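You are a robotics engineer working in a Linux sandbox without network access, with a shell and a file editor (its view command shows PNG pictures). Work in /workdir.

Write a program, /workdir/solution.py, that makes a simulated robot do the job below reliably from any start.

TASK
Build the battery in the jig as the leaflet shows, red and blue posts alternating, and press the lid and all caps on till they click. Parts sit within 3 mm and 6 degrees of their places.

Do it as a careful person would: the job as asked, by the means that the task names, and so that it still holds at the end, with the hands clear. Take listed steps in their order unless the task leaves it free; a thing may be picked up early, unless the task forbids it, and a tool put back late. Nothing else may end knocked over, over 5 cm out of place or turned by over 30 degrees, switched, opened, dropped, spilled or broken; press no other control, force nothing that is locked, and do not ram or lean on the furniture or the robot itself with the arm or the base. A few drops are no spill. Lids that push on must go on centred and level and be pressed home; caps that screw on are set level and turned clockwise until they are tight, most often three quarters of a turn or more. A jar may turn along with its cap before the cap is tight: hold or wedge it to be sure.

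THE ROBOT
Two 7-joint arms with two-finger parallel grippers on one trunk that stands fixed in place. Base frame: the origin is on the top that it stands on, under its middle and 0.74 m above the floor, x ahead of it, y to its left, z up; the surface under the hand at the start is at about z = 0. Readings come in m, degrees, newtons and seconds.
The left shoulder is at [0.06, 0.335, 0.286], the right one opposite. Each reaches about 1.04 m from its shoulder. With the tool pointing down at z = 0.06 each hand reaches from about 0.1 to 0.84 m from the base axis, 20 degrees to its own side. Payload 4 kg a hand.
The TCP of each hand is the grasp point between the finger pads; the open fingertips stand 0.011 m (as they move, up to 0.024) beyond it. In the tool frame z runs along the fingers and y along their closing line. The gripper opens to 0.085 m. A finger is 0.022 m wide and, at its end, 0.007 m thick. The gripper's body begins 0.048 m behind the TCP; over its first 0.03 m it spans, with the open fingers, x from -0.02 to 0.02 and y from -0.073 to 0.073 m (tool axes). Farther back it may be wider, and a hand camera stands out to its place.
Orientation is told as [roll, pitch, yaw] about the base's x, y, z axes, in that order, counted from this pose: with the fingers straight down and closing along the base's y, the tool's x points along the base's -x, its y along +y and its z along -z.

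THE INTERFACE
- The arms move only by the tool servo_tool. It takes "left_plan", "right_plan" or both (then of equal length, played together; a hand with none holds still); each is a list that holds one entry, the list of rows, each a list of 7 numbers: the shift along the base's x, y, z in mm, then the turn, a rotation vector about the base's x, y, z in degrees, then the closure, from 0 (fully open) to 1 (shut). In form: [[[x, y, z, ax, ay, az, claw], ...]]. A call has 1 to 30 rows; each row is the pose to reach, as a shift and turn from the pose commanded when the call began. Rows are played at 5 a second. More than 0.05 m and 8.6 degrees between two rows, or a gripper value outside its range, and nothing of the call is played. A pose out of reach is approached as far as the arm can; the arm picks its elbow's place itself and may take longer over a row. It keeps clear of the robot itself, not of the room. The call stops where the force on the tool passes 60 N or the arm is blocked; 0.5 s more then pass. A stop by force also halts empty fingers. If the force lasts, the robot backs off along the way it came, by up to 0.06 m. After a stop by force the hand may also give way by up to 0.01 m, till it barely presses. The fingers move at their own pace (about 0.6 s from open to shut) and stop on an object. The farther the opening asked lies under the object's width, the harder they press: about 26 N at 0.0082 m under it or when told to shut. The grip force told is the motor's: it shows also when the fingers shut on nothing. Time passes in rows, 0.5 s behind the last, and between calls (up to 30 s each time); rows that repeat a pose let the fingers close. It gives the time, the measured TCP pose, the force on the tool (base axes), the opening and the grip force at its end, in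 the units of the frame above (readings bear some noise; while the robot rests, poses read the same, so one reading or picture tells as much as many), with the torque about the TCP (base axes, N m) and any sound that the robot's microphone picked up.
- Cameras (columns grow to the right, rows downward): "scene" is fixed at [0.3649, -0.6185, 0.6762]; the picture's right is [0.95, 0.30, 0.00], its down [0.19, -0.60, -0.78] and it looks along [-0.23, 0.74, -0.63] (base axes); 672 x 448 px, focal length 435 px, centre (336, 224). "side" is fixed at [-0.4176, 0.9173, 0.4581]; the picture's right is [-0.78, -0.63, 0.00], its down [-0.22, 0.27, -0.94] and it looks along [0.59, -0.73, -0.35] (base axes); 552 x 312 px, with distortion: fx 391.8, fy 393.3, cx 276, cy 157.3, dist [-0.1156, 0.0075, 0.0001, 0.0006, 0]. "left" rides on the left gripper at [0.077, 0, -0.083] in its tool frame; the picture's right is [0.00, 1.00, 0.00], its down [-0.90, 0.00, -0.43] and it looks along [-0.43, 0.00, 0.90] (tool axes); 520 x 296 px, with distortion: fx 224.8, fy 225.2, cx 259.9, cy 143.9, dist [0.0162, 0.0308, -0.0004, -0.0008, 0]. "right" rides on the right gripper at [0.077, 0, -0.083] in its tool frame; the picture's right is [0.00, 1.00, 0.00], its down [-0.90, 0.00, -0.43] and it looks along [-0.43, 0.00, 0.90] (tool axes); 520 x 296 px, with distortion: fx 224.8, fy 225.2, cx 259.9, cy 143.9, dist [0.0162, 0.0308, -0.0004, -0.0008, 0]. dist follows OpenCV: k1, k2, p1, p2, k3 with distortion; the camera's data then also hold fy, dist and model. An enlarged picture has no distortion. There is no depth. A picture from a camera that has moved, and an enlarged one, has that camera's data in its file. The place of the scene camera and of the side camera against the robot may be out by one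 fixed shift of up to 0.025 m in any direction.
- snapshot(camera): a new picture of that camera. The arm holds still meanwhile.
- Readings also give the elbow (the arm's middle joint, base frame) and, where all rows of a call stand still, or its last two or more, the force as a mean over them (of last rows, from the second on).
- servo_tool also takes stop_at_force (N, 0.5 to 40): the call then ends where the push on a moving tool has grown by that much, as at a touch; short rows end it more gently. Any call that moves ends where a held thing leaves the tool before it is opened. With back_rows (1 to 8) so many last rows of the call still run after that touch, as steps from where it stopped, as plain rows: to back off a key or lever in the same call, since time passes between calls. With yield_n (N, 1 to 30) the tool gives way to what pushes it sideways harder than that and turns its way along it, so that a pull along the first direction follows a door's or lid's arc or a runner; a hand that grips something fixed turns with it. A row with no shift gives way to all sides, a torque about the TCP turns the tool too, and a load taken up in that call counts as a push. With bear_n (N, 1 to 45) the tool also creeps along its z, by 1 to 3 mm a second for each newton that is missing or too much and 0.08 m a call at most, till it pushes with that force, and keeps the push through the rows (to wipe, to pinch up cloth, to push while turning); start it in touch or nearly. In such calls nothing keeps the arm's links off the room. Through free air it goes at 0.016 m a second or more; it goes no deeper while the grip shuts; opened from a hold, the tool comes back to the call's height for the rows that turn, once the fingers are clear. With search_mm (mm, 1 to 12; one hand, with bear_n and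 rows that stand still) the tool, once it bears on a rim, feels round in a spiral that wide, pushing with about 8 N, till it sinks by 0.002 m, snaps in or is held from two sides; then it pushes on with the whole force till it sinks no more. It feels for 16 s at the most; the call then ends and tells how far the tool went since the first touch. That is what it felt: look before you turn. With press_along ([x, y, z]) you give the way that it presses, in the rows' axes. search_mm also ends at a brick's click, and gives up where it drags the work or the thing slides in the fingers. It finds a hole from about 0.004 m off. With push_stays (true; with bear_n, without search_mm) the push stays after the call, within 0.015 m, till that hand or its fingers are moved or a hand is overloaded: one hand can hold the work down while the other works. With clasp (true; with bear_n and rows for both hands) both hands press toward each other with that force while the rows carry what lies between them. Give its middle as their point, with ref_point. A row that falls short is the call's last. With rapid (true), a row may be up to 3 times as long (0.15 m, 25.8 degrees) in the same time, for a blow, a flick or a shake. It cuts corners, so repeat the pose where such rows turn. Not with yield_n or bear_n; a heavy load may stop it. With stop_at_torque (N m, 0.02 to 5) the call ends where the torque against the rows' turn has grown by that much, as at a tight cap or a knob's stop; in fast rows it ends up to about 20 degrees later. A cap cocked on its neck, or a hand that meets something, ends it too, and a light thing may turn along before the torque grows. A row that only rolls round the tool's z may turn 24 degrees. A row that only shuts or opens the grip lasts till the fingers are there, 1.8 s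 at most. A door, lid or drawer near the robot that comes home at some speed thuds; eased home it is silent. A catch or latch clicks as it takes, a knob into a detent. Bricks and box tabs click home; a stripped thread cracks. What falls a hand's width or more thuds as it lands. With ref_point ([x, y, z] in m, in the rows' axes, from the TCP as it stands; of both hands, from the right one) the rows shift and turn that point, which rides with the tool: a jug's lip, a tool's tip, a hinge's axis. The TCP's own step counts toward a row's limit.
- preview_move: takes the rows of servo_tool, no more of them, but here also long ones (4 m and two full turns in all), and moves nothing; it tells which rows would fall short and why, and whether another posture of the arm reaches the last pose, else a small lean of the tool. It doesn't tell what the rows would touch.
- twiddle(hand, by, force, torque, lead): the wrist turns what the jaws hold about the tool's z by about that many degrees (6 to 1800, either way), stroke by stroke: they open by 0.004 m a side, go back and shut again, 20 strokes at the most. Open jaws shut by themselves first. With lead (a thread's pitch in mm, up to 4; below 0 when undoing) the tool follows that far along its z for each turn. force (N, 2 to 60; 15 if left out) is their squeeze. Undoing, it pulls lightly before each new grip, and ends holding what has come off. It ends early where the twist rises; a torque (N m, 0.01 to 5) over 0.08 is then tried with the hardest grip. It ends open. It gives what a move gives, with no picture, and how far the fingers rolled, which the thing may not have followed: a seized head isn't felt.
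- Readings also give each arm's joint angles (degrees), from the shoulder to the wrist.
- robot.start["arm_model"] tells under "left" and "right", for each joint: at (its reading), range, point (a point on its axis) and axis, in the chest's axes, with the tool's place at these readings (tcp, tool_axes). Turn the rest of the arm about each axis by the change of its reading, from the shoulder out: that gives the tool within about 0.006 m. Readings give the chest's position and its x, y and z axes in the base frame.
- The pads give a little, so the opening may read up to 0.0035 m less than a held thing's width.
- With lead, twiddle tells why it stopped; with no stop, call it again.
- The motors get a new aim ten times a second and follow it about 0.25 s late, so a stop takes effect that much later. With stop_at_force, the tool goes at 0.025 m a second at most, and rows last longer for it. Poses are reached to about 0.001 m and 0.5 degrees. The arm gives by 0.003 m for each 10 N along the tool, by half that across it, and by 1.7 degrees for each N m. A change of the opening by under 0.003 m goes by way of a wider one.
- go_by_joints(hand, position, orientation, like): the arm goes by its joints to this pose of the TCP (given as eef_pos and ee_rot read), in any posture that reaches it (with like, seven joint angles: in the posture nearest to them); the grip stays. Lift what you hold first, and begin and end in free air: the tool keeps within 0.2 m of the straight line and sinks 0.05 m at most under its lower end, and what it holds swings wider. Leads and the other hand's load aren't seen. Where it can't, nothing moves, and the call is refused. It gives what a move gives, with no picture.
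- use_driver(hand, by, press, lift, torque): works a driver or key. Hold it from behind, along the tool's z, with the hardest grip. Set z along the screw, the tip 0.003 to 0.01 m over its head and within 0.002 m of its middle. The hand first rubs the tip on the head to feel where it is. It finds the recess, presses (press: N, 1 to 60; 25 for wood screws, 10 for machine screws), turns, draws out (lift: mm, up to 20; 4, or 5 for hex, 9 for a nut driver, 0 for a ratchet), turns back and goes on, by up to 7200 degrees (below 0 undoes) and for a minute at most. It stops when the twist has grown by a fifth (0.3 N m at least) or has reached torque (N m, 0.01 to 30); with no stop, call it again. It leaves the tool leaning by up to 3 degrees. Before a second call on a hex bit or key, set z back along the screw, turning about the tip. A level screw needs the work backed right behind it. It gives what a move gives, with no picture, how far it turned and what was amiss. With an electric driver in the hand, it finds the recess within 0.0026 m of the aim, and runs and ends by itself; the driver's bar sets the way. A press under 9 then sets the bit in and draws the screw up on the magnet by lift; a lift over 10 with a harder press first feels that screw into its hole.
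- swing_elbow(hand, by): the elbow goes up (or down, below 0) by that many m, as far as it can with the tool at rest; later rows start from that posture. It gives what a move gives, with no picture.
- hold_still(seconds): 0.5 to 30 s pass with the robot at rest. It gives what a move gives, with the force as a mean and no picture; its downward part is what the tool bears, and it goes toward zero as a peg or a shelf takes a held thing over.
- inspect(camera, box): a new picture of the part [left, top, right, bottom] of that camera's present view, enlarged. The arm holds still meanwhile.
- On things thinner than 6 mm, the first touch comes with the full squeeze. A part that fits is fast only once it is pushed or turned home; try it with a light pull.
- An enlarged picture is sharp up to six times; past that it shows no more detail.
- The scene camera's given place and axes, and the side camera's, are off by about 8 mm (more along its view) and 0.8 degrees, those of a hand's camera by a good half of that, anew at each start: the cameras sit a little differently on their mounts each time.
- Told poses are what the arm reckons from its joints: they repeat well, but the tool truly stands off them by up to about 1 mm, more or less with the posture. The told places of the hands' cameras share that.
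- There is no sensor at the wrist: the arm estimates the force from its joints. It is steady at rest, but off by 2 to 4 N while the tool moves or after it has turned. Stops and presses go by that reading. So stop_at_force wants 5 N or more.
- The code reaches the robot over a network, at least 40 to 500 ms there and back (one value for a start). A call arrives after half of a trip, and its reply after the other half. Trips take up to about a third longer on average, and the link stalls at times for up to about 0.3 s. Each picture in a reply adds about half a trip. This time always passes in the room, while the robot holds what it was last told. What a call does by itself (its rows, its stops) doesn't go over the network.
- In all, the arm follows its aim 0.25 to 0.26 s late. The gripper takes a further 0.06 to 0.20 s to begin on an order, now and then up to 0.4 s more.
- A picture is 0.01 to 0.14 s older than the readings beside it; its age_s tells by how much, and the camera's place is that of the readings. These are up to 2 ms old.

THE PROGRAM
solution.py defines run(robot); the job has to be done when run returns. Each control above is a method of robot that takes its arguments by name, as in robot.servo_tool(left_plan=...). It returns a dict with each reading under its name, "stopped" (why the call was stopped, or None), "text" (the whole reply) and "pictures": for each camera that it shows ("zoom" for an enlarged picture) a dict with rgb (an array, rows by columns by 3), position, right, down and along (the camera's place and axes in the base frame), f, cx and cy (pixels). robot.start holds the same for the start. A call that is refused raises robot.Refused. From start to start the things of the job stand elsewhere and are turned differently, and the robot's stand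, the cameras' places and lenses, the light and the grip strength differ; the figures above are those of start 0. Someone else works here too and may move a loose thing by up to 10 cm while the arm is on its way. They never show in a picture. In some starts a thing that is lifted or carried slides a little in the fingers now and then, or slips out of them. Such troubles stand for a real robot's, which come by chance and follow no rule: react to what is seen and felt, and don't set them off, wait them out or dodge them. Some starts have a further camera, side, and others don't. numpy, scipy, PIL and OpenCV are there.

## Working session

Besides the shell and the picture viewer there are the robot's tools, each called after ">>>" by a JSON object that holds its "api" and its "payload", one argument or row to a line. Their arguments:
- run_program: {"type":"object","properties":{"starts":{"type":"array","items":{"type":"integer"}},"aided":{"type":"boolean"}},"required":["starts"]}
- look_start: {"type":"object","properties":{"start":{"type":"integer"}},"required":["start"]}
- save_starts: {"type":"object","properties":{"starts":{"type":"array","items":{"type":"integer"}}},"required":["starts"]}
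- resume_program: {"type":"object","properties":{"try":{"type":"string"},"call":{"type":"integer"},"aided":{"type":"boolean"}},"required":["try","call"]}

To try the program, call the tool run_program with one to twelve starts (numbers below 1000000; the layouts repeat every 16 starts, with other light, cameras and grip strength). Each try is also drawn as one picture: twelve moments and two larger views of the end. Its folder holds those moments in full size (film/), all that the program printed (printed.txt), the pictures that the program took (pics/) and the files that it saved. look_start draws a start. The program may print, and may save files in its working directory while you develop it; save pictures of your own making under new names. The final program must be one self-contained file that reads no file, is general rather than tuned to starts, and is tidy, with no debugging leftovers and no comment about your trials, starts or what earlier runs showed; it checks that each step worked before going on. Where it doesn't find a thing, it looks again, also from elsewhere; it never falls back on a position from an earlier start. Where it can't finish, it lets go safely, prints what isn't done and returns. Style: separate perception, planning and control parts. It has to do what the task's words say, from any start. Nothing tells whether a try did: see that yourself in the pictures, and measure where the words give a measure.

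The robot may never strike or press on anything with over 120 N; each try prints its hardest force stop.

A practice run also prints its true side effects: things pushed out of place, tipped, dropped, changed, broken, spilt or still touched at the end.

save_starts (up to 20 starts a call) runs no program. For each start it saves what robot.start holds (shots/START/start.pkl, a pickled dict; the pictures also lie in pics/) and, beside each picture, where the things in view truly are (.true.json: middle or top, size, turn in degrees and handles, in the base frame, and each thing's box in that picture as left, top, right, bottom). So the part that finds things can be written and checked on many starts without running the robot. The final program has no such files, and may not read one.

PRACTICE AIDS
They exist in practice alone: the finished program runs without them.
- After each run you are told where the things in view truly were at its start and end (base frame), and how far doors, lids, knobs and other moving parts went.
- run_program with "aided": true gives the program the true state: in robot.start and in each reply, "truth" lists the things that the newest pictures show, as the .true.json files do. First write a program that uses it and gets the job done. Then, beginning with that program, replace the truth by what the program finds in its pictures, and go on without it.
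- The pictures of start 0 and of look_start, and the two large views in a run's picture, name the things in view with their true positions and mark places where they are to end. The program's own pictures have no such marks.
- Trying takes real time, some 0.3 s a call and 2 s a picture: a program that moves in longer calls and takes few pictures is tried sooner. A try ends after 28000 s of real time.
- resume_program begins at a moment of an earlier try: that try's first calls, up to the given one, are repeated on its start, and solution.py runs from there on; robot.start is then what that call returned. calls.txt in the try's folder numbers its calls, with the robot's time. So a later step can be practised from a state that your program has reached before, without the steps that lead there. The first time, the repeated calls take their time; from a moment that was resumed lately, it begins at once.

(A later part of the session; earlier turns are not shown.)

View /workdir/dev/a.png

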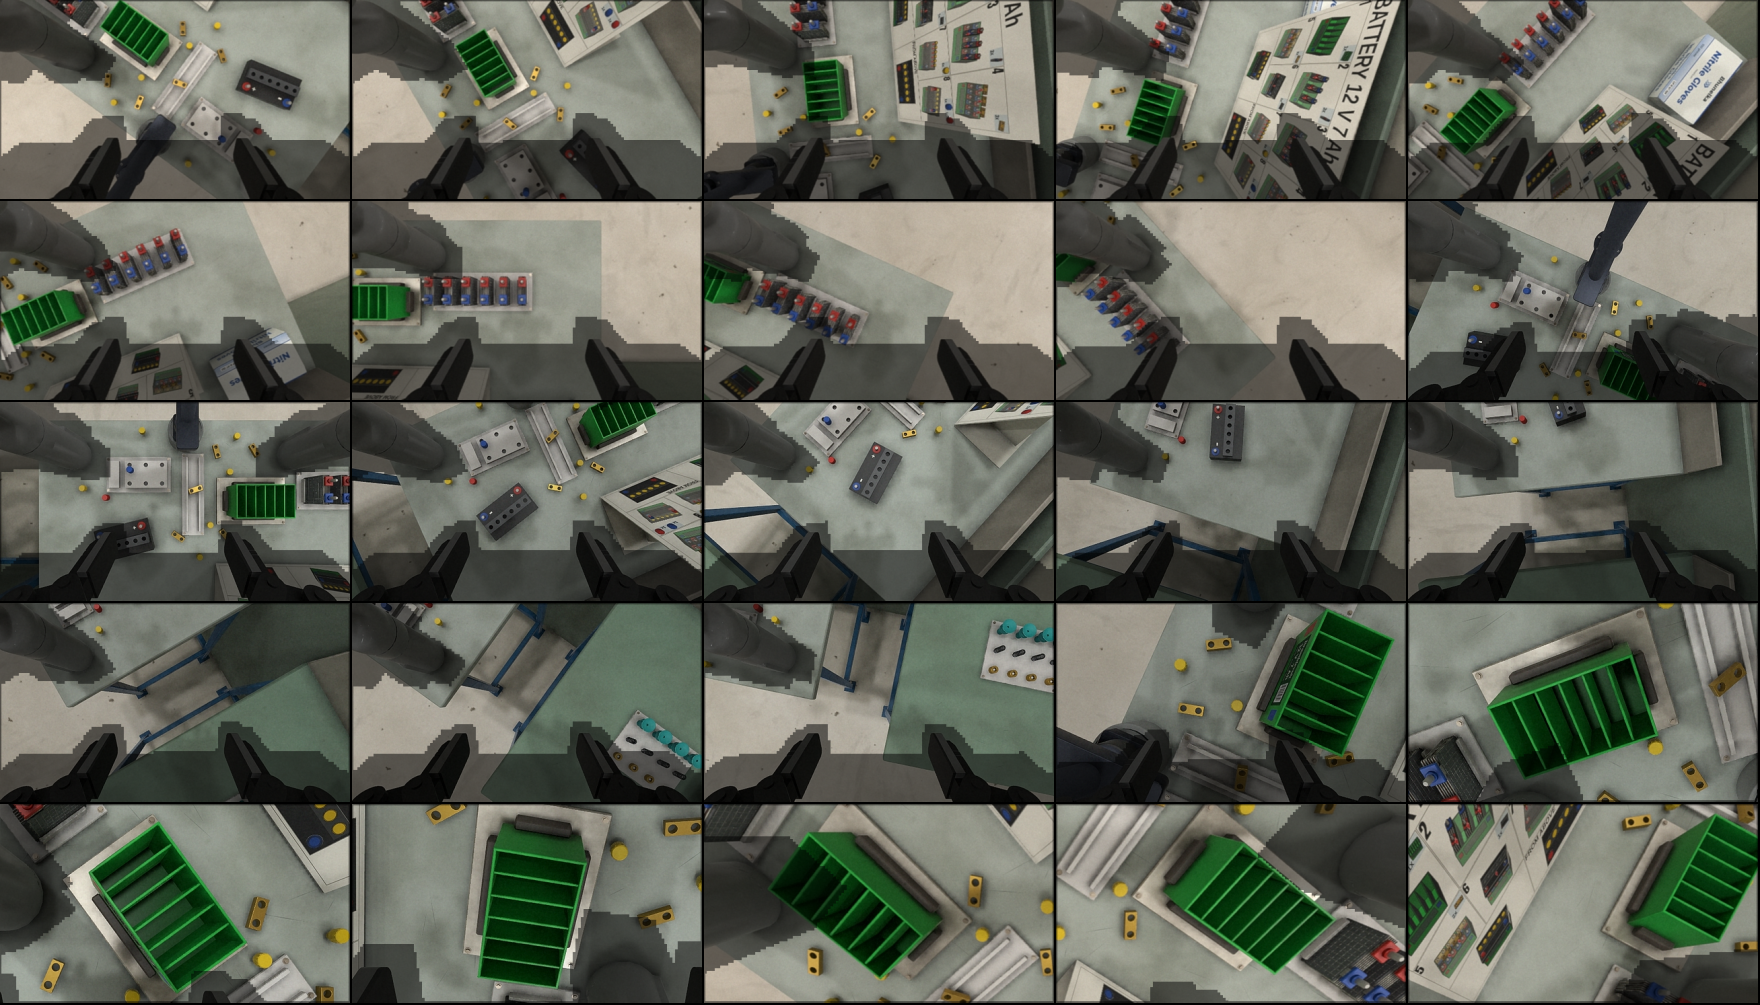

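```bash
cd /workdir && wc -l src/*.py dev/*.py && cat src/a_geometry.py
```

```text
  275 src/a_geometry.py
  201 src/b_models.py
  297 src/c_perception.py
  172 src/d_planning.py
  159 src/e_control.py
   60 src/f_job.py
  101 dev/fit0.py
   16 dev/k0.py
   12 dev/m1.py
   28 dev/m2.py
   48 dev/m3.py
   25 dev/m4.py
   19 dev/m5.py
    7 dev/m6.py
   51 dev/off.py
   56 dev/probe.py
   15 dev/sheet.py
   27 dev/t1.py
   46 dev/wrap.py
   90 dev/xlib.py
 1705 total
"""Builds the battery of the leaflet: plate groups, cell links, lid, vent caps and terminal caps.

The file has six parts: geometry, the models of the things, perception, planning, control and the job.
Lengths are in metres, angles in degrees, and poses are 4 x 4 matrices in the base frame.
"""
import functools
import itertools
from dataclasses import dataclass, field

import cv2
import numpy as np
from scipy.fft import fft2, ifft2
from scipy.sparse.csgraph import dijkstra
from scipy.spatial import ConvexHull
from scipy.spatial.transform import Rotation

# ======================================================================================================
# Geometry
# ======================================================================================================

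MM = 1e-3
UP = np.array([0.0, 0.0, 1.0])
CORNERS = np.array(list(itertools.product((-1.0, 1.0), repeat=3)))


def norm(v):
    return np.linalg.norm(v, axis=-1)


def unit(v):
    v = np.asarray(v, float)
    return v / np.maximum(norm(v), 1e-12)[..., None]


def wrap(degrees):
    return (degrees + 180.0) % 360.0 - 180.0


def frame(position=(0, 0, 0), rotation=None):
    position = np.asarray(position, float)
    rotation = np.eye(3) if rotation is None else np.asarray(rotation, float)
    pose = np.zeros(np.broadcast_shapes(position.shape[:-1], rotation.shape[:-2]) + (4, 4))
    pose[..., :3, :3], pose[..., :3, 3], pose[..., 3, 3] = rotation, position, 1.0
    return pose


def shift(x=0.0, y=0.0, z=0.0):
    return frame(np.stack(np.broadcast_arrays(x, y, z), -1))


def turn(axis, degrees):
    """The pose, or poses, turned about 'x', 'y' or 'z'."""
    angle = np.radians(np.asarray(degrees, float))
    i, j = {'x': (1, 2), 'y': (2, 0), 'z': (0, 1)}[axis]
    pose = np.tile(np.eye(4), angle.shape + (1, 1))
    pose[..., i, i] = pose[..., j, j] = np.cos(angle)
    pose[..., j, i] = np.sin(angle)
    pose[..., i, j] = -pose[..., j, i]
    return pose


def inverse(pose):
    back = np.swapaxes(pose[..., :3, :3], -1, -2)
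    return frame(-(back @ pose[..., :3, 3:])[..., 0], back)


def apply(pose, points):
    return np.asarray(points, float) @ pose[:3, :3].T + pose[:3, 3]


def motion(step):
    """The pose for a shift and a rotation vector in radians."""
    return frame(step[:3], cv2.Rodrigues(np.array(step[3:6], float))[0])


def step_of(pose):
    return np.r_[pose[:3, 3], Rotation.from_matrix(pose[:3, :3]).as_rotvec()]


def moved(pose, by):
    return frame(by) @ pose


def angle_between(a, b):
    return np.degrees(np.arccos(np.clip((unit(a) * unit(b)).sum(-1), -1, 1)))


def turn_between(a, b):
    trace = (a[..., :3, :3] * b[..., :3, :3]).sum((-1, -2))
    return np.degrees(np.arccos(np.clip((trace - 1) / 2, -1, 1)))


def distance(a, b):
    return norm(a[..., :3, 3] - b[..., :3, 3])


def heading(pose):
    return np.degrees(np.arctan2(pose[1, 0], pose[0, 0]))


def level(position, yaw):
    return moved(turn('z', yaw), position)


def pointing(z, towards_x):
    """Rotations whose z is given and whose x is nearest to the other vector."""
    z = unit(z)
    y = unit(np.cross(z, towards_x))
    return np.stack(np.broadcast_arrays(np.cross(y, z), y, z), -1)


def between(a, b, shares):
    """Poses on the straight way from a to b."""
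    shares = np.asarray(shares, float)[:, None]
    whole = Rotation.from_matrix(b[:3, :3] @ a[:3, :3].T).as_rotvec()
    return frame(a[:3, 3] + shares * (b[:3, 3] - a[:3, 3]),
                 Rotation.from_rotvec(shares * whole).as_matrix() @ a[:3, :3])


def box(x, y, z, skin=0.0):
    """A box with a rounded skin, from its extents in mm: its pose, then a row of half sizes and the skin."""
    ends = np.stack(np.broadcast_arrays(*x, *y, *z, -skin, skin), -1) * MM
    low, high = ends[..., 0::2], ends[..., 1::2]
    return np.concatenate([frame((low + high)[..., :3] / 2), np.abs(high - low)[..., None, :] / 2], -2)


def rod(a, b, radius):
    """The box that is a round rod from a to b."""
    way = np.asarray(b, float) - a
    sizes = np.stack(np.broadcast_arrays(0.0, 0.0, norm(way) / 2, radius), -1)
    pose = frame(a + way / 2, pointing(way, np.eye(3)[np.abs(way).argmin(-1)]))
    return np.concatenate([pose, sizes[..., None, :]], -2)


def together(*boxes):
    return np.stack(np.broadcast_arrays(*boxes), -3)


def placed(pose, boxes):
    poses = pose[..., None, :, :] @ boxes[..., :4, :]
    return np.concatenate([poses, np.broadcast_to(boxes[..., 4:, :], poses.shape[:-2] + (1, 4))], -2)


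def bounds(boxes):
    reach = (np.abs(boxes[..., :3, :3]) * boxes[..., 4:, :3]).sum(-1) + boxes[..., 4, 3:]
    return boxes[..., :3, 3] - reach, boxes[..., :3, 3] + reach


def box_gaps(a, b):
    """The distances between pairs of boxes, by separating axes; below zero they overlap."""
    relative = inverse(b[:, :4]) @ a[:, :4]
    axes, middle = relative[:, :3, :3], relative[:, None, :3, 3]
    rows, half_a, half_b = np.swapaxes(axes, 1, 2), a[:, 4:, :3], b[:, 4:, :3]
    on_a = middle
    for _ in range(4):
        on_b = np.clip(on_a, -half_b, half_b)
        on_a = middle + np.clip((on_b - middle) @ axes, -half_a, half_a) @ rows
    crossed = [rows @ np.cross(np.eye(3), axis) for axis in np.eye(3)]
    tried = np.concatenate([np.broadcast_to(np.eye(3), rows.shape), rows, *crossed, on_a - on_b], 1) + 1e-9
    apart = np.abs(np.einsum('pkj,pj->pk', tried, middle[:, 0]))
    apart -= np.einsum('pkj,pj->pk', np.abs(tried), half_b[:, 0])
    apart -= np.einsum('pkj,pj->pk', np.abs(tried @ axes), half_a[:, 0])
    return (apart / np.sqrt(np.einsum('pkj,pkj->pk', tried, tried))).max(1) - a[:, 4, 3] - b[:, 4, 3]


def gaps(movers, still, far):
    """For each set of moving boxes the least distance to the still ones, counted up to far."""
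    least = np.full(len(movers), far)
    if len(movers) and len(still):
        (low, high), (still_low, still_high) = bounds(movers), bounds(still)
        near = True
        for axis in range(3):
            near &= low[..., axis, None] - far < still_high[:, axis]
            near &= high[..., axis, None] + far > still_low[:, axis]
        pairs = np.argwhere(near)
        for first in range(0, len(pairs), 4000):
            n, k, m = pairs[first:first + 4000].T
            np.minimum.at(least, n, box_gaps(movers[n, k], still[m]))
    return least


def blocked(points, eyes, boxes, grow=0.0):
    """For each box and each point, whether the box lies between the point and its eye."""
    way = eyes - np.atleast_2d(points)
    start = (points + 2 * MM * unit(way) - boxes[:, None, :3, 3]) @ boxes[:, :3, :3]
    way = way @ boxes[:, :3, :3] + 1e-12
    half = boxes[:, 4:, :3] + boxes[:, 4:, 3:] + grow
    a, b = (-half - start) / way, (half - start) / way
    enter, leave = np.minimum(a, b).max(-1), np.maximum(a, b).min(-1)
    return (enter < leave) & (leave > 0) & (enter < 1)


class Solid:
    """A convex piece of a thing, with sample points along its edges."""

    def __init__(self, vertices, tint=None, spacing=1.5 * MM, creases=True):
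        hull = ConvexHull(vertices)
        self.vertices, self.tint = np.asarray(vertices)[hull.vertices], tint
        self.planes = np.unique(hull.equations.round(7), axis=0)
        rows = []
        for face, neighbours in enumerate(hull.neighbors):
            for k, other in enumerate(neighbours):
                first, second = hull.equations[face, :3], hull.equations[other, :3]
                if other < face or first @ second > 0.99999 or spacing is None:
                    continue
                a, b = hull.points[np.delete(hull.simplices[face], k)]
                count = max(1, round(norm(b - a) / spacing))
                sharp = creases and first @ second < 0.75
                rows += [np.r_[a + (b - a) * (i + 0.5) / count, unit(b - a), first, second, sharp]
                         for i in range(count)]
        self.samples = np.array(rows).reshape(-1, 13)

    def crossing(self, points, eye):
        """Where the lines from the points (at 0) to the eye (at 1) enter and leave the solid."""
        normals = self.planes[:, :3].T
        room = -self.planes[:, 3] - points @ normals
        rate = (eye - points) @ normals
        at = room / np.where(np.abs(rate) < 1e-12, 1e-12, rate)
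        return np.where(rate <= -1e-12, at, -np.inf).max(1), np.where(rate > -1e-12, at, np.inf).min(1)


def block(x, y, z, bevel=0.0, **looks):
    """A cuboid from its extents in mm."""
    corners = np.array(list(itertools.product(sorted(x), sorted(y), sorted(z))))
    cut = np.vstack([corners - bevel * CORNERS * (1 - axis) for axis in np.eye(3)])
    return Solid(np.unique(cut, axis=0) * MM, **looks)


def lathe(profile, x=0.0, y=0.0, sides=32, **looks):
    """A turned piece from its (radius, height) pairs in mm."""
    angles = np.arange(sides) * 2 * np.pi / sides
    swell = 2 / (1 + np.cos(np.pi / sides))
    return Solid(np.array([(x + swell * r * np.cos(a), y + swell * r * np.sin(a), z)
                           for r, z in profile for a in angles]) * MM, **looks)


def rim(x, y, z, radius, facing=1.0, count=24):
    """Edge samples round the mouth of a hole (mm) in a level face."""
    angles = np.arange(count) * 2 * np.pi / count
    c, s, zero = np.cos(angles), np.sin(angles), np.zeros(count)
    normal = np.c_[zero, zero, zero + facing]
    return np.c_[np.c_[x + radius * c, y + radius * s, z + zero] * MM, -s, c, zero, normal, normal, zero + 1]


class Shape:
    """How a thing looks: convex solids and the rims of its holes."""

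    def __init__(self, solids, rims=()):
        self.solids = solids
        pieces = [solid.samples for solid in solids] + list(rims)
        self.samples = np.vstack(pieces)
        self.owner = np.repeat(np.arange(len(pieces)), [len(piece) for piece in pieces])
        self.tints = np.array([solid.tint or '' for solid in solids] + [''] * len(rims))
        self.vertices = np.vstack([solid.vertices for solid in solids])
        self.middle = (self.vertices.min(0) + self.vertices.max(0)) / 2
        self.radius = norm(self.vertices - self.middle).max()

    def edges(self, eye):
        """Edge points seen from the eye, their outward directions, and the colour that ends at each."""
        s = self.samples
        sight = unit(eye - s[:, :3])
        first, second = (s[:, 6:9] * sight).sum(1), (s[:, 9:12] * sight).sum(1)
        outline = first * second < 0
        shown = outline | ((np.minimum(first, second) > 0.12) & (s[:, 12] > 0))
        s, sight, owner, outline = s[shown], sight[shown], self.owner[shown], outline[shown]
        outward = unit(np.cross(s[:, 3:6], sight))
        outward *= np.where((outward * (s[:, 6:9] + s[:, 9:12])).sum(1) < 0, -1, 1)[:, None]
        tints, seen = np.where(outline, self.tints[owner], ''), np.ones(len(s), bool)
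        beside = s[:, :3] + 0.1 * MM * outward + 0.5 * MM * sight
        for k, solid in enumerate(self.solids):
            enter, leave = solid.crossing(beside, eye)
            met = (enter < leave) & (owner != k)
            seen &= ~(met & (leave > 0))
            tints[met & (tints == solid.tint)] = ''
        return s[seen, :3], outward[seen], tints[seen]
```

```bash
cd /workdir && cat src/b_models.py
```

```text
# ======================================================================================================
# Models of the robot and of the things (sizes in mm)
# ======================================================================================================

OPEN = 0.085
COLUMN = together(rod(np.array([0, 0, -0.05]), [0, 0, 0.22], 0.052), rod(np.array([0, 0, 0.27]), [0, 0, 0.29], 0.075),
                  box((-80, 0), (-35, 35), (0, 75), 4))
MAST = together(rod(np.array([0, 0, -0.05]), [0, 0, 0.04], 0.052), box((-100, 78), (-30, 30), (95, 110), 4),
                rod(np.array([0, 0, 0.1]), [-0.2, 0, 0.7], 0.04))


def fingertip(width):
    """How far the fingertips stand beyond the TCP at this opening."""
    return (np.sqrt(57.05 ** 2 - (width / MM / 2 - 5.1) ** 2) - 32.7) * MM


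def hand_boxes(width, spare):
    """The hand in the tool's frame, with fingers anywhere from this width to that much more on each side."""
    tip, inner = fingertip(width) / MM, width / MM / 2
    outer = inner + spare / MM
    knuckle = outer + 31
    linkage = np.maximum(knuckle, 69)
    fingers = [piece for s in (-1, 1) for piece in (
        box((-11, 11), (s * inner, s * (outer + 7.5)), (tip - 38, tip), 0.6),
        box((-11, 11), (s * inner, s * (outer + 13.5)), (tip - 42, tip - 6.5), 0.8))]
    return together(
        *fingers,
        box((-18, 18), (-knuckle, knuckle), (-90, tip - 42), 2),
        box((-20, 20), (-(knuckle + linkage) / 2, (knuckle + linkage) / 2), (-90, tip - 56), 2),
        box((-20, 20), (-linkage, linkage), (-102, tip - 74), 3),
        box((-56, 36), (-36, 36), (-140, -80), 3),
        box((36, 100), (-14, 14), (-125, -77), 4),
        box((30, 76), (-44, 44), (-164, -132), 9),
        rod(np.array([0, 0, -0.31]), [0, 0, -0.15], 0.052))


OPEN_HAND = hand_boxes(OPEN, 0.0)
FINGERS = OPEN_HAND[:7]


@dataclass
class Pinch:
    """Where pads can hold a part: the frame's y is the closing line, the patch its half size in x and z (mm)."""

    pose: np.ndarray
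    width: float
    patch: tuple
    cost: float = 0.0


@dataclass(eq=False)
class Kind:
    """A sort of thing. Marks are its coloured spots, spins its symmetries, rests its poses on the bench."""

    name: str
    shape: Shape
    boxes: np.ndarray = None
    count: int = 1
    marks: dict = field(default_factory=dict)
    pinches: list = field(default_factory=list)
    spins: np.ndarray = field(default_factory=lambda: turn('z', [0]))
    rests: list = field(default_factory=list)
    rise: float = 0.0

    def __post_init__(self):
        if self.boxes is None:
            self.boxes = together(*[box(*np.c_[solid.vertices.min(0), solid.vertices.max(0)] / MM)
                                    for solid in self.shape.solids])
        self.rests = [moved(rest, -apply(rest, self.shape.vertices)[:, 2].min() * UP) for rest in self.rests]

    @property
    def round(self):
        return len(self.spins) > 4


# In the case's frame the label faces -x and cell 1, at the red mark, lies towards +y.
CELL_Y = (2.5 - np.arange(6)) * 24.6
POST_X = 22.25
CELL_FLOOR = 12.0
COLLAR_TOP = 73.0
LID_SEAT = 78.0
VENT_X, STRIP_TOP = 6.0, 38.8
TERMINAL_X, TERMINAL_SEAT = -30.0, 28.8
TERMINAL_Y = {'red': 61.5, 'blue': -61.5}
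COARSE, FINE = {'spacing': 3 * MM}, {'spacing': 1.2 * MM}
ALL_ROUND = turn('z', np.arange(0, 360, 15))
FLIPS = np.array([np.eye(4), turn('x', 180), turn('y', 180), turn('z', 180)])

CASE = Kind(
    'case', Shape([block((-43.4, 43.4), (-75.1, 75.1), (8, 84), tint='green', **COARSE)]),
    together(*[box((s * 40.8, s * 43.4), (-75.1, 75.1), (8, 84)) for s in (-1, 1)],
             *[box((-43.4, 43.4), (s * 72.5, s * 75.1), (8, 84)) for s in (-1, 1)],
             *[box((-41, 41), (y + 11, y + 13.6), (8, 81)) for y in CELL_Y[1:]],
             box((-70.5, 70.5), (-102.5, 102.5), (0, 8)),
             *[box((s * 43.4, s * 56), (-60, 60), (0, 25.5)) for s in (-1, 1)],
             *[box((-30, 30), (s * 75.1, s * 87.7), (0, 25.5)) for s in (-1, 1)]),
    marks={'red': (-43.4, 60.5, 62), 'blue': (-43.4, -60.5, 62)})

RACK_SLOT = Kind('rack', Shape([block((-58.5, 58.5), (-30, 30), (0, 6), **COARSE)]
                               + [block((-38, 38), (s * 10.5, s * 15.5), (6, 16), **COARSE) for s in (-1, 1)]))

LINK_TRAY = Kind('link tray', Shape([block((-124.3, 124.3), (-33.7, 33.7), (0, 6), **COARSE)] + [
    block((-111.7, 111.7), (s * 15.6, s * 21.6), (6, 13.8), **COARSE) for s in (-1, 1)]))

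CAP_TRAY = Kind('cap tray', Shape(
    [block((-53, 53), (-97.6, 97.6), (0, 6), **COARSE), block((-40.1, 40.1), (-38.6, 85.9), (6, 17), **COARSE),
     block((-40, 40), (-86.5, -55.8), (6, 16.8), **COARSE)],
    [rim(x, y, 17, 6.3, count=12) for x in (-27.6, 27.6) for y in (-24.5, 23.7, 71.9)]))

GROUP = Kind(
    'plate group',
    Shape([block((-39, 39), (-9.85, 9.85), (0, 62.5), **COARSE)] + [
        solid for x, tint in ((-POST_X, 'red'), (POST_X, 'blue')) for solid in (
            block((x - 12.15, x + 12.15), (-10.1, 10.1), (63.7, 68.9), bevel=1, tint=tint),
            lathe([(6.55, 68.9), (6.55, COLLAR_TOP)], x, sides=20, tint=tint, creases=False),
            lathe([(4.05, COLLAR_TOP), (4.05, 84.7), (2.55, 87)], x, sides=20, creases=False))]),
    count=6, marks={'red': (-POST_X, 0, 69), 'blue': (POST_X, 0, 69)},
    pinches=[Pinch(level([0, 0, 79.5 * MM], 90), 52.6 * MM, (1, 5.2)),
             Pinch(shift(z=50 * MM), 20.2 * MM, (11, 12), 1), Pinch(level([0, 0, 40 * MM], 90), 78 * MM, (8, 12), 6)],
    rests=[np.eye(4), turn('x', 90), turn('x', -90)], rise=0.08)

LINK = Kind(
    'cell link',
    Shape([block((-20.5, 20.5), (-7.75, 7.75), (-5, 5), tint='yellow', **FINE)],
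          [rim(x, 0, 5 * side, 5.37, side) for x in (-12.3, 12.3) for side in (-1, 1)]),
    count=5, marks={'yellow': (0, 0, 0)},
    pinches=[Pinch(np.eye(4), 15.5 * MM, (9, 5)), Pinch(turn('x', 90), 10 * MM, (7, 7.5), 1),
             Pinch(turn('z', 90), 41 * MM, (7.5, 5), 3)],
    spins=FLIPS, rests=[np.eye(4), turn('x', 90)], rise=0.02)

LID = Kind(
    'lid',
    Shape([block((-47.1, 47.1), (-78.7, 78.7), (0, 26.4), **COARSE),
           block((VENT_X - 13.65, VENT_X + 13.65), (-74.3, 74.3), (26.4, STRIP_TOP), **COARSE)] + [
        solid for tint, y in TERMINAL_Y.items() for solid in (
            lathe([(11, 26.4), (11, TERMINAL_SEAT)], TERMINAL_X, y, tint=tint, creases=False),
            lathe([(5, TERMINAL_SEAT), (5, 37.1), (4, 40)], TERMINAL_X, y, sides=20, creases=False))],
        [rim(VENT_X, y, STRIP_TOP, 6.15) for y in CELL_Y]),
    marks={tint: (TERMINAL_X, y, TERMINAL_SEAT) for tint, y in TERMINAL_Y.items()},
    pinches=[Pinch(level(np.array([VENT_X, 0, 33]) * MM, 90), 27.6 * MM, (10, 5.8))],
    rests=[np.eye(4)], rise=0.028)

VENT_CAP = Kind(
    'vent cap',
    Shape([lathe(profile, tint='yellow', creases=False, **FINE)
           for profile in ([(4, -11), (5.5, -8.5), (5.5, -1)], [(9, -1), (9, 9.7), (8, 11)])]),
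    count=6, marks={'yellow': (0, 0, 2)}, pinches=[Pinch(shift(z=4.5 * MM), 18 * MM, (1.5, 5.2))],
    spins=ALL_ROUND, rests=[np.eye(4), turn('y', 90), turn('y', 180)], rise=0.016)

TERMINAL_CAP = {tint: Kind(
    f'{tint} terminal cap', Shape([lathe([(9.5, -8.5), (9.5, 4.1), (8, 8.5)], tint=tint, **FINE)]),
    marks={tint: (0, 0, 0)}, pinches=[Pinch(shift(z=-1.5 * MM), 19 * MM, (1.5, 5.5))],
    spins=ALL_ROUND, rests=[np.eye(4), turn('y', 90), turn('y', 180)], rise=0.017) for tint in TERMINAL_Y}

PARTS = [GROUP, LID, LINK, VENT_CAP, *TERMINAL_CAP.values()]


@dataclass(eq=False)
class Thing:
    """A thing where it is believed to be, with the views that showed it there."""

    kind: Kind
    pose: np.ndarray
    views: list = field(default_factory=list)
    fitted: bool = False
    failures: int = 0

    @property
    def middle(self):
        return apply(self.pose, self.kind.shape.middle)

    def boxes(self):
        return placed(self.pose, self.kind.boxes)

    def mark(self, tint):
        return apply(self.pose, np.multiply(self.kind.marks[tint], MM))


class Bench:
    """All that is known to be on the bench; the fence stands for what is not."""

    def __init__(self):
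        self.things = []
        self.fence = together(box((250, 900), (-1500, 1500), (0, 300)), box((-500, 900), (-1500, 1500), (0, 120)),
                              box((660, 900), (-1500, 1500), (0, 1500)))

    def add(self, kind, pose, views=()):
        self.things.append(Thing(kind, pose, list(views)))
        return self.things[-1]

    def all(self, kind):
        return [thing for thing in self.things if thing.kind is kind]

    def loose(self, *kinds):
        return [thing for thing in self.things if thing.kind in kinds and not thing.fitted]

    def lacks(self, kind):
        return len(self.all(kind)) < kind.count

    def boxes(self, *without):
        return np.concatenate([MAST] + [thing.boxes() for thing in self.things if thing not in without])
```

```bash
cd /workdir && cat src/c_perception.py
```

```text
# ======================================================================================================
# Perception
# ======================================================================================================

HUES = {'yellow': (46, 19), 'red': (2, 16), 'blue': (220, 24), 'green': (122, 32)}
TINTED = 0.42


def tint_of(rgb, tint):
    """How strongly pixels show a colour, from 0 to 1."""
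    hue, saturation, value = np.moveaxis(cv2.cvtColor(rgb, cv2.COLOR_RGB2HSV), -1, 0)
    middle, width = HUES[tint]
    return saturation * value / (value + 10) * np.clip((width + 5 - np.abs(wrap(hue - middle))) / 5, 0, 1)


def told_pose(picture):
    u, _, vt = np.linalg.svd(np.c_[picture['right'], picture['down'], picture['along']])
    return frame(picture['position'], u @ vt)


class Camera:
    """A hand's camera. Its mount is how it truly sits against its told place; the case calibrates that."""

    def __init__(self, picture, tool):
        self.on_tool = inverse(tool) @ told_pose(picture)
        self.focal, self.centre = picture['f'], np.array([picture['cx'], picture['cy']])
        self.size = np.array(picture['rgb'].shape[1::-1])
        self.mount = np.zeros(6)

    def pixels(self, tools, points):
        """Where the points show from each tool pose, and how far ahead of the lens they are."""
        poses = tools @ self.on_tool @ motion(self.mount)
        local = (points - poses[..., None, :3, 3]) @ poses[..., :3, :3]
        depth = np.maximum(local[..., 2:], MM)
        return local[..., :2] / depth * self.focal + self.centre, depth[..., 0]


class View:
    """One picture without distortion, with the boxes of the robot as it stood."""

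    def __init__(self, picture, camera, robot):
        self.rgb, self.camera, self.robot = picture['rgb'], camera, robot
        self.told = told_pose(picture)
        self.focal, self.centre = picture['f'], np.array([picture['cx'], picture['cy']]) - 0.5
        self.size = np.array(self.rgb.shape[1::-1])

    @property
    def pose(self):
        return self.told @ motion(self.camera.mount)

    @property
    def eye(self):
        return self.pose[:3, 3]

    def smooth(self):
        return cv2.GaussianBlur(self.rgb.astype(np.float32), (0, 0), 0.8)

    def clear(self):
        """A coarse mask of where the robot does not stand in the picture."""
        columns, rows = np.meshgrid(*[np.arange(2, size + 4, 4.0) for size in self.size])
        ends = self.eye + self.rays(np.c_[columns.ravel(), rows.ravel()])
        return ~blocked(ends, self.eye, self.robot, 3 * MM).any(0).reshape(rows.shape)

    def clear_at(self, pixels):
        inside = np.clip(pixels, 2, self.size - 3)
        cells = (inside // 4).astype(int)
        return (inside == pixels).all(-1) & self.clear[cells[..., 1], cells[..., 0]]

    def mask(self, tint):
        return (tint_of(self.smooth(), tint) > TINTED).astype(np.uint8)

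    def project(self, points):
        local = apply(inverse(self.pose), points)
        return local[..., :2] / np.maximum(local[..., 2:], 1e-6) * self.focal + self.centre

    def rays(self, pixels):
        return unit(np.c_[(pixels - self.centre) / self.focal, np.ones(len(pixels))] @ self.pose[:3, :3].T)

    def colours(self, points):
        return cv2.remap(self.smooth(), self.project(points).astype(np.float32), None, cv2.INTER_LINEAR)

    def pixel_size(self, point):
        return norm(point - self.eye) / self.focal

    def shows(self, points, boxes, margin=2):
        """Which points lie in the picture with neither the robot nor one of the boxes before them."""
        pixels = self.project(points)
        shown = ((pixels > margin) & (pixels < self.size - 1 - margin)).all(-1)
        if shown.any():
            boxes, points = np.concatenate([boxes, self.robot]), points[shown]
            middle = points.mean(0)
            boxes = boxes[blocked(middle, self.eye, boxes, norm(points - middle).max() + 2 * MM)[:, 0]]
            shown[shown] = ~blocked(points, self.eye, boxes).any(0)
        return shown


# ---- Fitting a shape to the edges in pictures ---------------------------------------------------------

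def match_edges(shape, pose, view, boxes, reach):
    """The shape's visible edge points, their outward directions, and how far out the picture has each edge.

    That offset is nan where no edge is within reach.
    """
    points, outward, tints = shape.edges(apply(inverse(pose), view.eye))
    points, outward = apply(pose, points), outward @ pose[:3, :3].T
    pixel = view.pixel_size(apply(pose, shape.middle))
    reach = max(reach, 2 * pixel)
    step = max(pixel / 2, reach / 24)
    shown = view.shows(points, boxes, reach / pixel + 4)
    points, outward, tints = points[shown], outward[shown], tints[shown]
    if not len(points):
        return points, outward, np.zeros(0)
    offsets = np.arange(-round(reach / step) - 5, round(reach / step) + 6) * step
    line = points[:, None] + offsets[:, None] * outward[:, None]
    along = np.cross(outward, unit(view.eye - points))[:, None] * 3 * step
    profile = (view.colours(line - along) + view.colours(line) + view.colours(line + along)) / 3
    offsets, slope = offsets[5:-5], norm(profile[:, 6:-4] - profile[:, 4:-6])
    score = slope / (slope + 6 + 0.06 * profile[:, 5:-5].mean(-1))
    for tint in set(tints) - {''}:
        strength = tint_of(profile[tints == tint], tint)
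        score[tints == tint] *= np.clip((strength[:, :-10] - strength[:, 10:]) / 0.3, 0, 1)
    score[:, 1:-1] *= (slope[:, 1:-1] >= slope[:, 2:]) & (slope[:, 1:-1] > slope[:, :-2])
    score[:, [0, -1]] = 0
    rows, best = np.arange(len(points)), (score * np.exp(-(offsets / reach) ** 2))[:, 1:-1].argmax(1) + 1
    before, peak, after = slope[rows, best - 1], slope[rows, best], slope[rows, best + 1]
    found = offsets[best] + step / 2 * (before - after) / np.minimum(before + after - 2 * peak, -1e-6)
    return points, outward, np.where(score[rows, best] > 0.25, found, np.nan)


def spread(*values):
    """How far a fit may move: along x, y and z in mm, then about them in degrees."""
    return np.r_[np.multiply(values[:3], MM), np.radians(values[3:])]


ANY_WAY = spread(10, 10, 10, 20, 20, 20)
ON_BENCH = spread(30, 30, 0.5, 0.05, 0.05, 20)
MOUNT_PLAY = spread(5, 5, 6, 0.6, 0.6, 0.6)


@dataclass
class Fit:
    pose: np.ndarray
    support: float


def fit(shape, pose, views, boxes, reach, freedom=ANY_WAY, about=None, cameras=()):
    """Moves a pose till the shape's edges lie on those in the views; support is the share that then do.

    The freedom is told in the frame `about`. Each view may shift a little, as the arm's readings do, and the
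    mounts of the cameras named are corrected too.
    """
    about = frame(apply(pose, shape.middle)) if about is None else about
    pixels = [view.pixel_size(about[:3, 3]) for view in views]
    play = [np.full(3, 0.1 * MM + 1e-3 * norm(view.eye - about[:3, 3])) for view in views]
    if len(views) == 1:
        play[0][:] = 1e-6
    prior = np.concatenate([freedom, *play] + [MOUNT_PLAY] * len(cameras)) ** -2.0
    state = np.concatenate([np.zeros(6 + 3 * len(views))] + [camera.mount for camera in cameras])
    mounts = {camera: slice(len(state) - 6 * k - 6, len(state) - 6 * k) for k, camera in enumerate(cameras[::-1])}
    start, support = pose, 0.0
    for reach in np.geomspace(reach, 0.6 * MM, 2 + int(1.7 * np.log2(reach / MM + 1))):
        slopes, misses, scales, weights, looked = [], [], [], [], 0
        for k, view in enumerate(views):
            own = slice(6 + 3 * k, 9 + 3 * k)
            points, outward, miss = match_edges(shape, moved(pose, state[own]), view, boxes, reach)
            looked += len(miss)
            found = np.isfinite(miss)
            points, outward = points[found], outward[found]
            slope = np.zeros((len(points), len(state)))
            slope[:, :6], slope[:, own] = edge_slopes(points, outward, about), outward
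            if view.camera in mounts:
                slope[:, mounts[view.camera]] = -edge_slopes(points, outward, view.pose)
            slopes.append(slope)
            misses.append(miss[found])
            scales.append(np.full(len(points), max(reach / 3, 0.8 * pixels[k])))
            weights.append(np.full(len(points), 100 / max(len(miss), 100)))
        slope, miss, scale, weight = map(np.concatenate, (slopes, misses, scales, weights))
        change = np.zeros(len(state))
        for slackness in (3, 2, 1.5, 1, 1):
            weighted = slope.T * weight / scale ** 2 / (1 + ((miss - slope @ change) / scale / slackness) ** 2) ** 2
            change = np.linalg.solve(weighted @ slope + np.diag(prior), weighted @ miss - prior * state)
        state += change
        pose = about @ motion(state) @ inverse(about) @ start
        for camera, own in mounts.items():
            camera.mount = state[own].copy()
        support = (np.abs(miss - slope @ change) < 1.5 * scale).sum() / max(looked, 30)
    return Fit(pose, support)


def edge_slopes(points, outward, about):
    """How fast edge points move outward for shifts and turns in the given frame."""
    return np.c_[outward @ about[:3, :3], np.cross(points - about[:3, 3], outward) @ about[:3, :3]]


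def best_fit(shape, poses, views, boxes, reach, keep=3, **options):
    """The best of the fits that begin at the most promising of the poses."""
    def promise(pose):
        misses = np.concatenate([match_edges(shape, pose, view, boxes, reach)[2] for view in views])
        return np.nansum(np.exp(-(2 * misses / reach) ** 2)) / max(len(misses), 30)

    poses = sorted(poses, key=promise)[-keep:] if len(poses) > keep else poses
    return max((fit(shape, pose, views, boxes, reach, **options) for pose in poses), key=lambda f: f.support)


# ---- Finding things in wide views ---------------------------------------------------------------------

def meeting(eye_a, rays_a, eye_b, rays_b):
    """Where pairs of rays come closest, and by how much they miss each other."""
    cosine, base = (rays_a * rays_b).sum(-1), eye_b - eye_a
    sine2 = np.maximum(1 - cosine ** 2, 1e-9)
    a = (rays_a @ base - cosine * (rays_b @ base)) / sine2
    b = (cosine * (rays_a @ base) - rays_b @ base) / sine2
    on_a, on_b = eye_a + a[..., None] * rays_a, eye_b + b[..., None] * rays_b
    return (on_a + on_b) / 2, np.where((sine2 > 0.02) & (a > 0.05) & (b > 0.05), norm(on_a - on_b), np.inf)


class Overhead:
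    """The bench as if seen from straight above, put together from wide views."""

    CELL = 3 * MM

    def __init__(self, views):
        self.views = views
        self.grid = np.stack(np.meshgrid(np.arange(-32, 224), np.arange(-320, 320), 0, indexing='ij'),
                             -1)[:, :, 0] * self.CELL

    def mean(self, height, measure):
        points, total, count = self.grid + height * UP, 0.0, 1.0
        for view in self.views:
            seen = view.clear_at(view.project(points))
            total, count = total + measure(view.colours(points)) * seen, count + seen
        return total / count

    def patch(self, tint, height, size):
        """The middle of the largest patch of a colour."""
        strength = cv2.GaussianBlur(self.mean(height, lambda rgb: tint_of(rgb, tint) > TINTED) ** 3,
                                    (0, 0), size / self.CELL)
        return self.grid.reshape(-1, 3)[strength.argmax()]

    def edges(self, height):
        """Edges at that height, as complex numbers whose angle is twice the edge's direction."""
        def measure(rgb):
            light = np.log(rgb + 20)
            square = ((cv2.Sobel(light, -1, 0, 1) * 1j - cv2.Sobel(light, -1, 1, 0)) ** 2).sum(-1)
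            return square / (np.abs(square) + 0.3)
        return self.mean(height, measure)

    def places(self, shape, count=8):
        """The poses on the bench at which the shape's level top edges best meet those that are seen."""
        s = shape.samples
        s = s[(np.abs(s[:, 5]) < 0.01) & (np.maximum(s[:, 8], s[:, 11]) > 0.3)]
        heights = s[:, 2].round(3)
        spectra = {height: fft2(self.edges(height).astype(np.complex64)) for height in set(heights)}
        found = []
        for yaw in np.arange(0, 360, 1.5):
            cells = np.rint(apply(turn('z', yaw), s[:, :3]) / self.CELL).astype(int)
            directions = ((s[:, 3] + 1j * s[:, 4]) * np.exp(1j * np.radians(yaw))) ** 2
            product = 0
            for height, spectrum in spectra.items():
                template = np.zeros_like(spectrum)
                np.add.at(template, tuple(cells[heights == height, :2].T), directions[heights == height])
                product = product + spectrum * fft2(template).conj()
            score = ifft2(product).real
            found.append((score.max(), level(self.grid.reshape(-1, 3)[score.argmax()], yaw)))
        return distinct([pose for _, pose in sorted(found, key=lambda f: -f[0])], count,
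                        lambda a, b: distance(a, b) < 0.02 and turn_between(a, b) < 8)


def distinct(items, count, alike):
    """The first so many items of which no two are alike."""
    kept = []
    for item in items:
        if len(kept) < count and not any(alike(item, other) for other in kept):
            kept.append(item)
    return kept


def find_case(views):
    """The green case, to a few mm."""
    middle = Overhead(views).patch('green', 0.07, 0.03)
    poses = [level(middle, yaw) for yaw in range(-90, 90, 10)]
    return best_fit(CASE.shape, poses, views, MAST, 0.02, freedom=spread(30, 30, 5, 0.05, 0.05, 20))


def label_to_front(pose, views, boxes):
    """The case's pose, turned so that the wall with the red and the blue mark is its front."""
    def evidence(case):
        votes = [0.0]
        for view, tint in itertools.product(views, CASE.marks):
            point = case.mark(tint)[None]
            if angle_between(view.eye - point[0], -case.pose[:3, 0]) < 82 and view.shows(point, boxes)[0]:
                colour = view.colours(point[None])
                votes.append((tint_of(colour, tint) - tint_of(colour, 'green')).item())
        return np.mean(votes)
    return max((Thing(CASE, pose @ turn('z', yaw)) for yaw in (0, 180)), key=evidence).pose
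```

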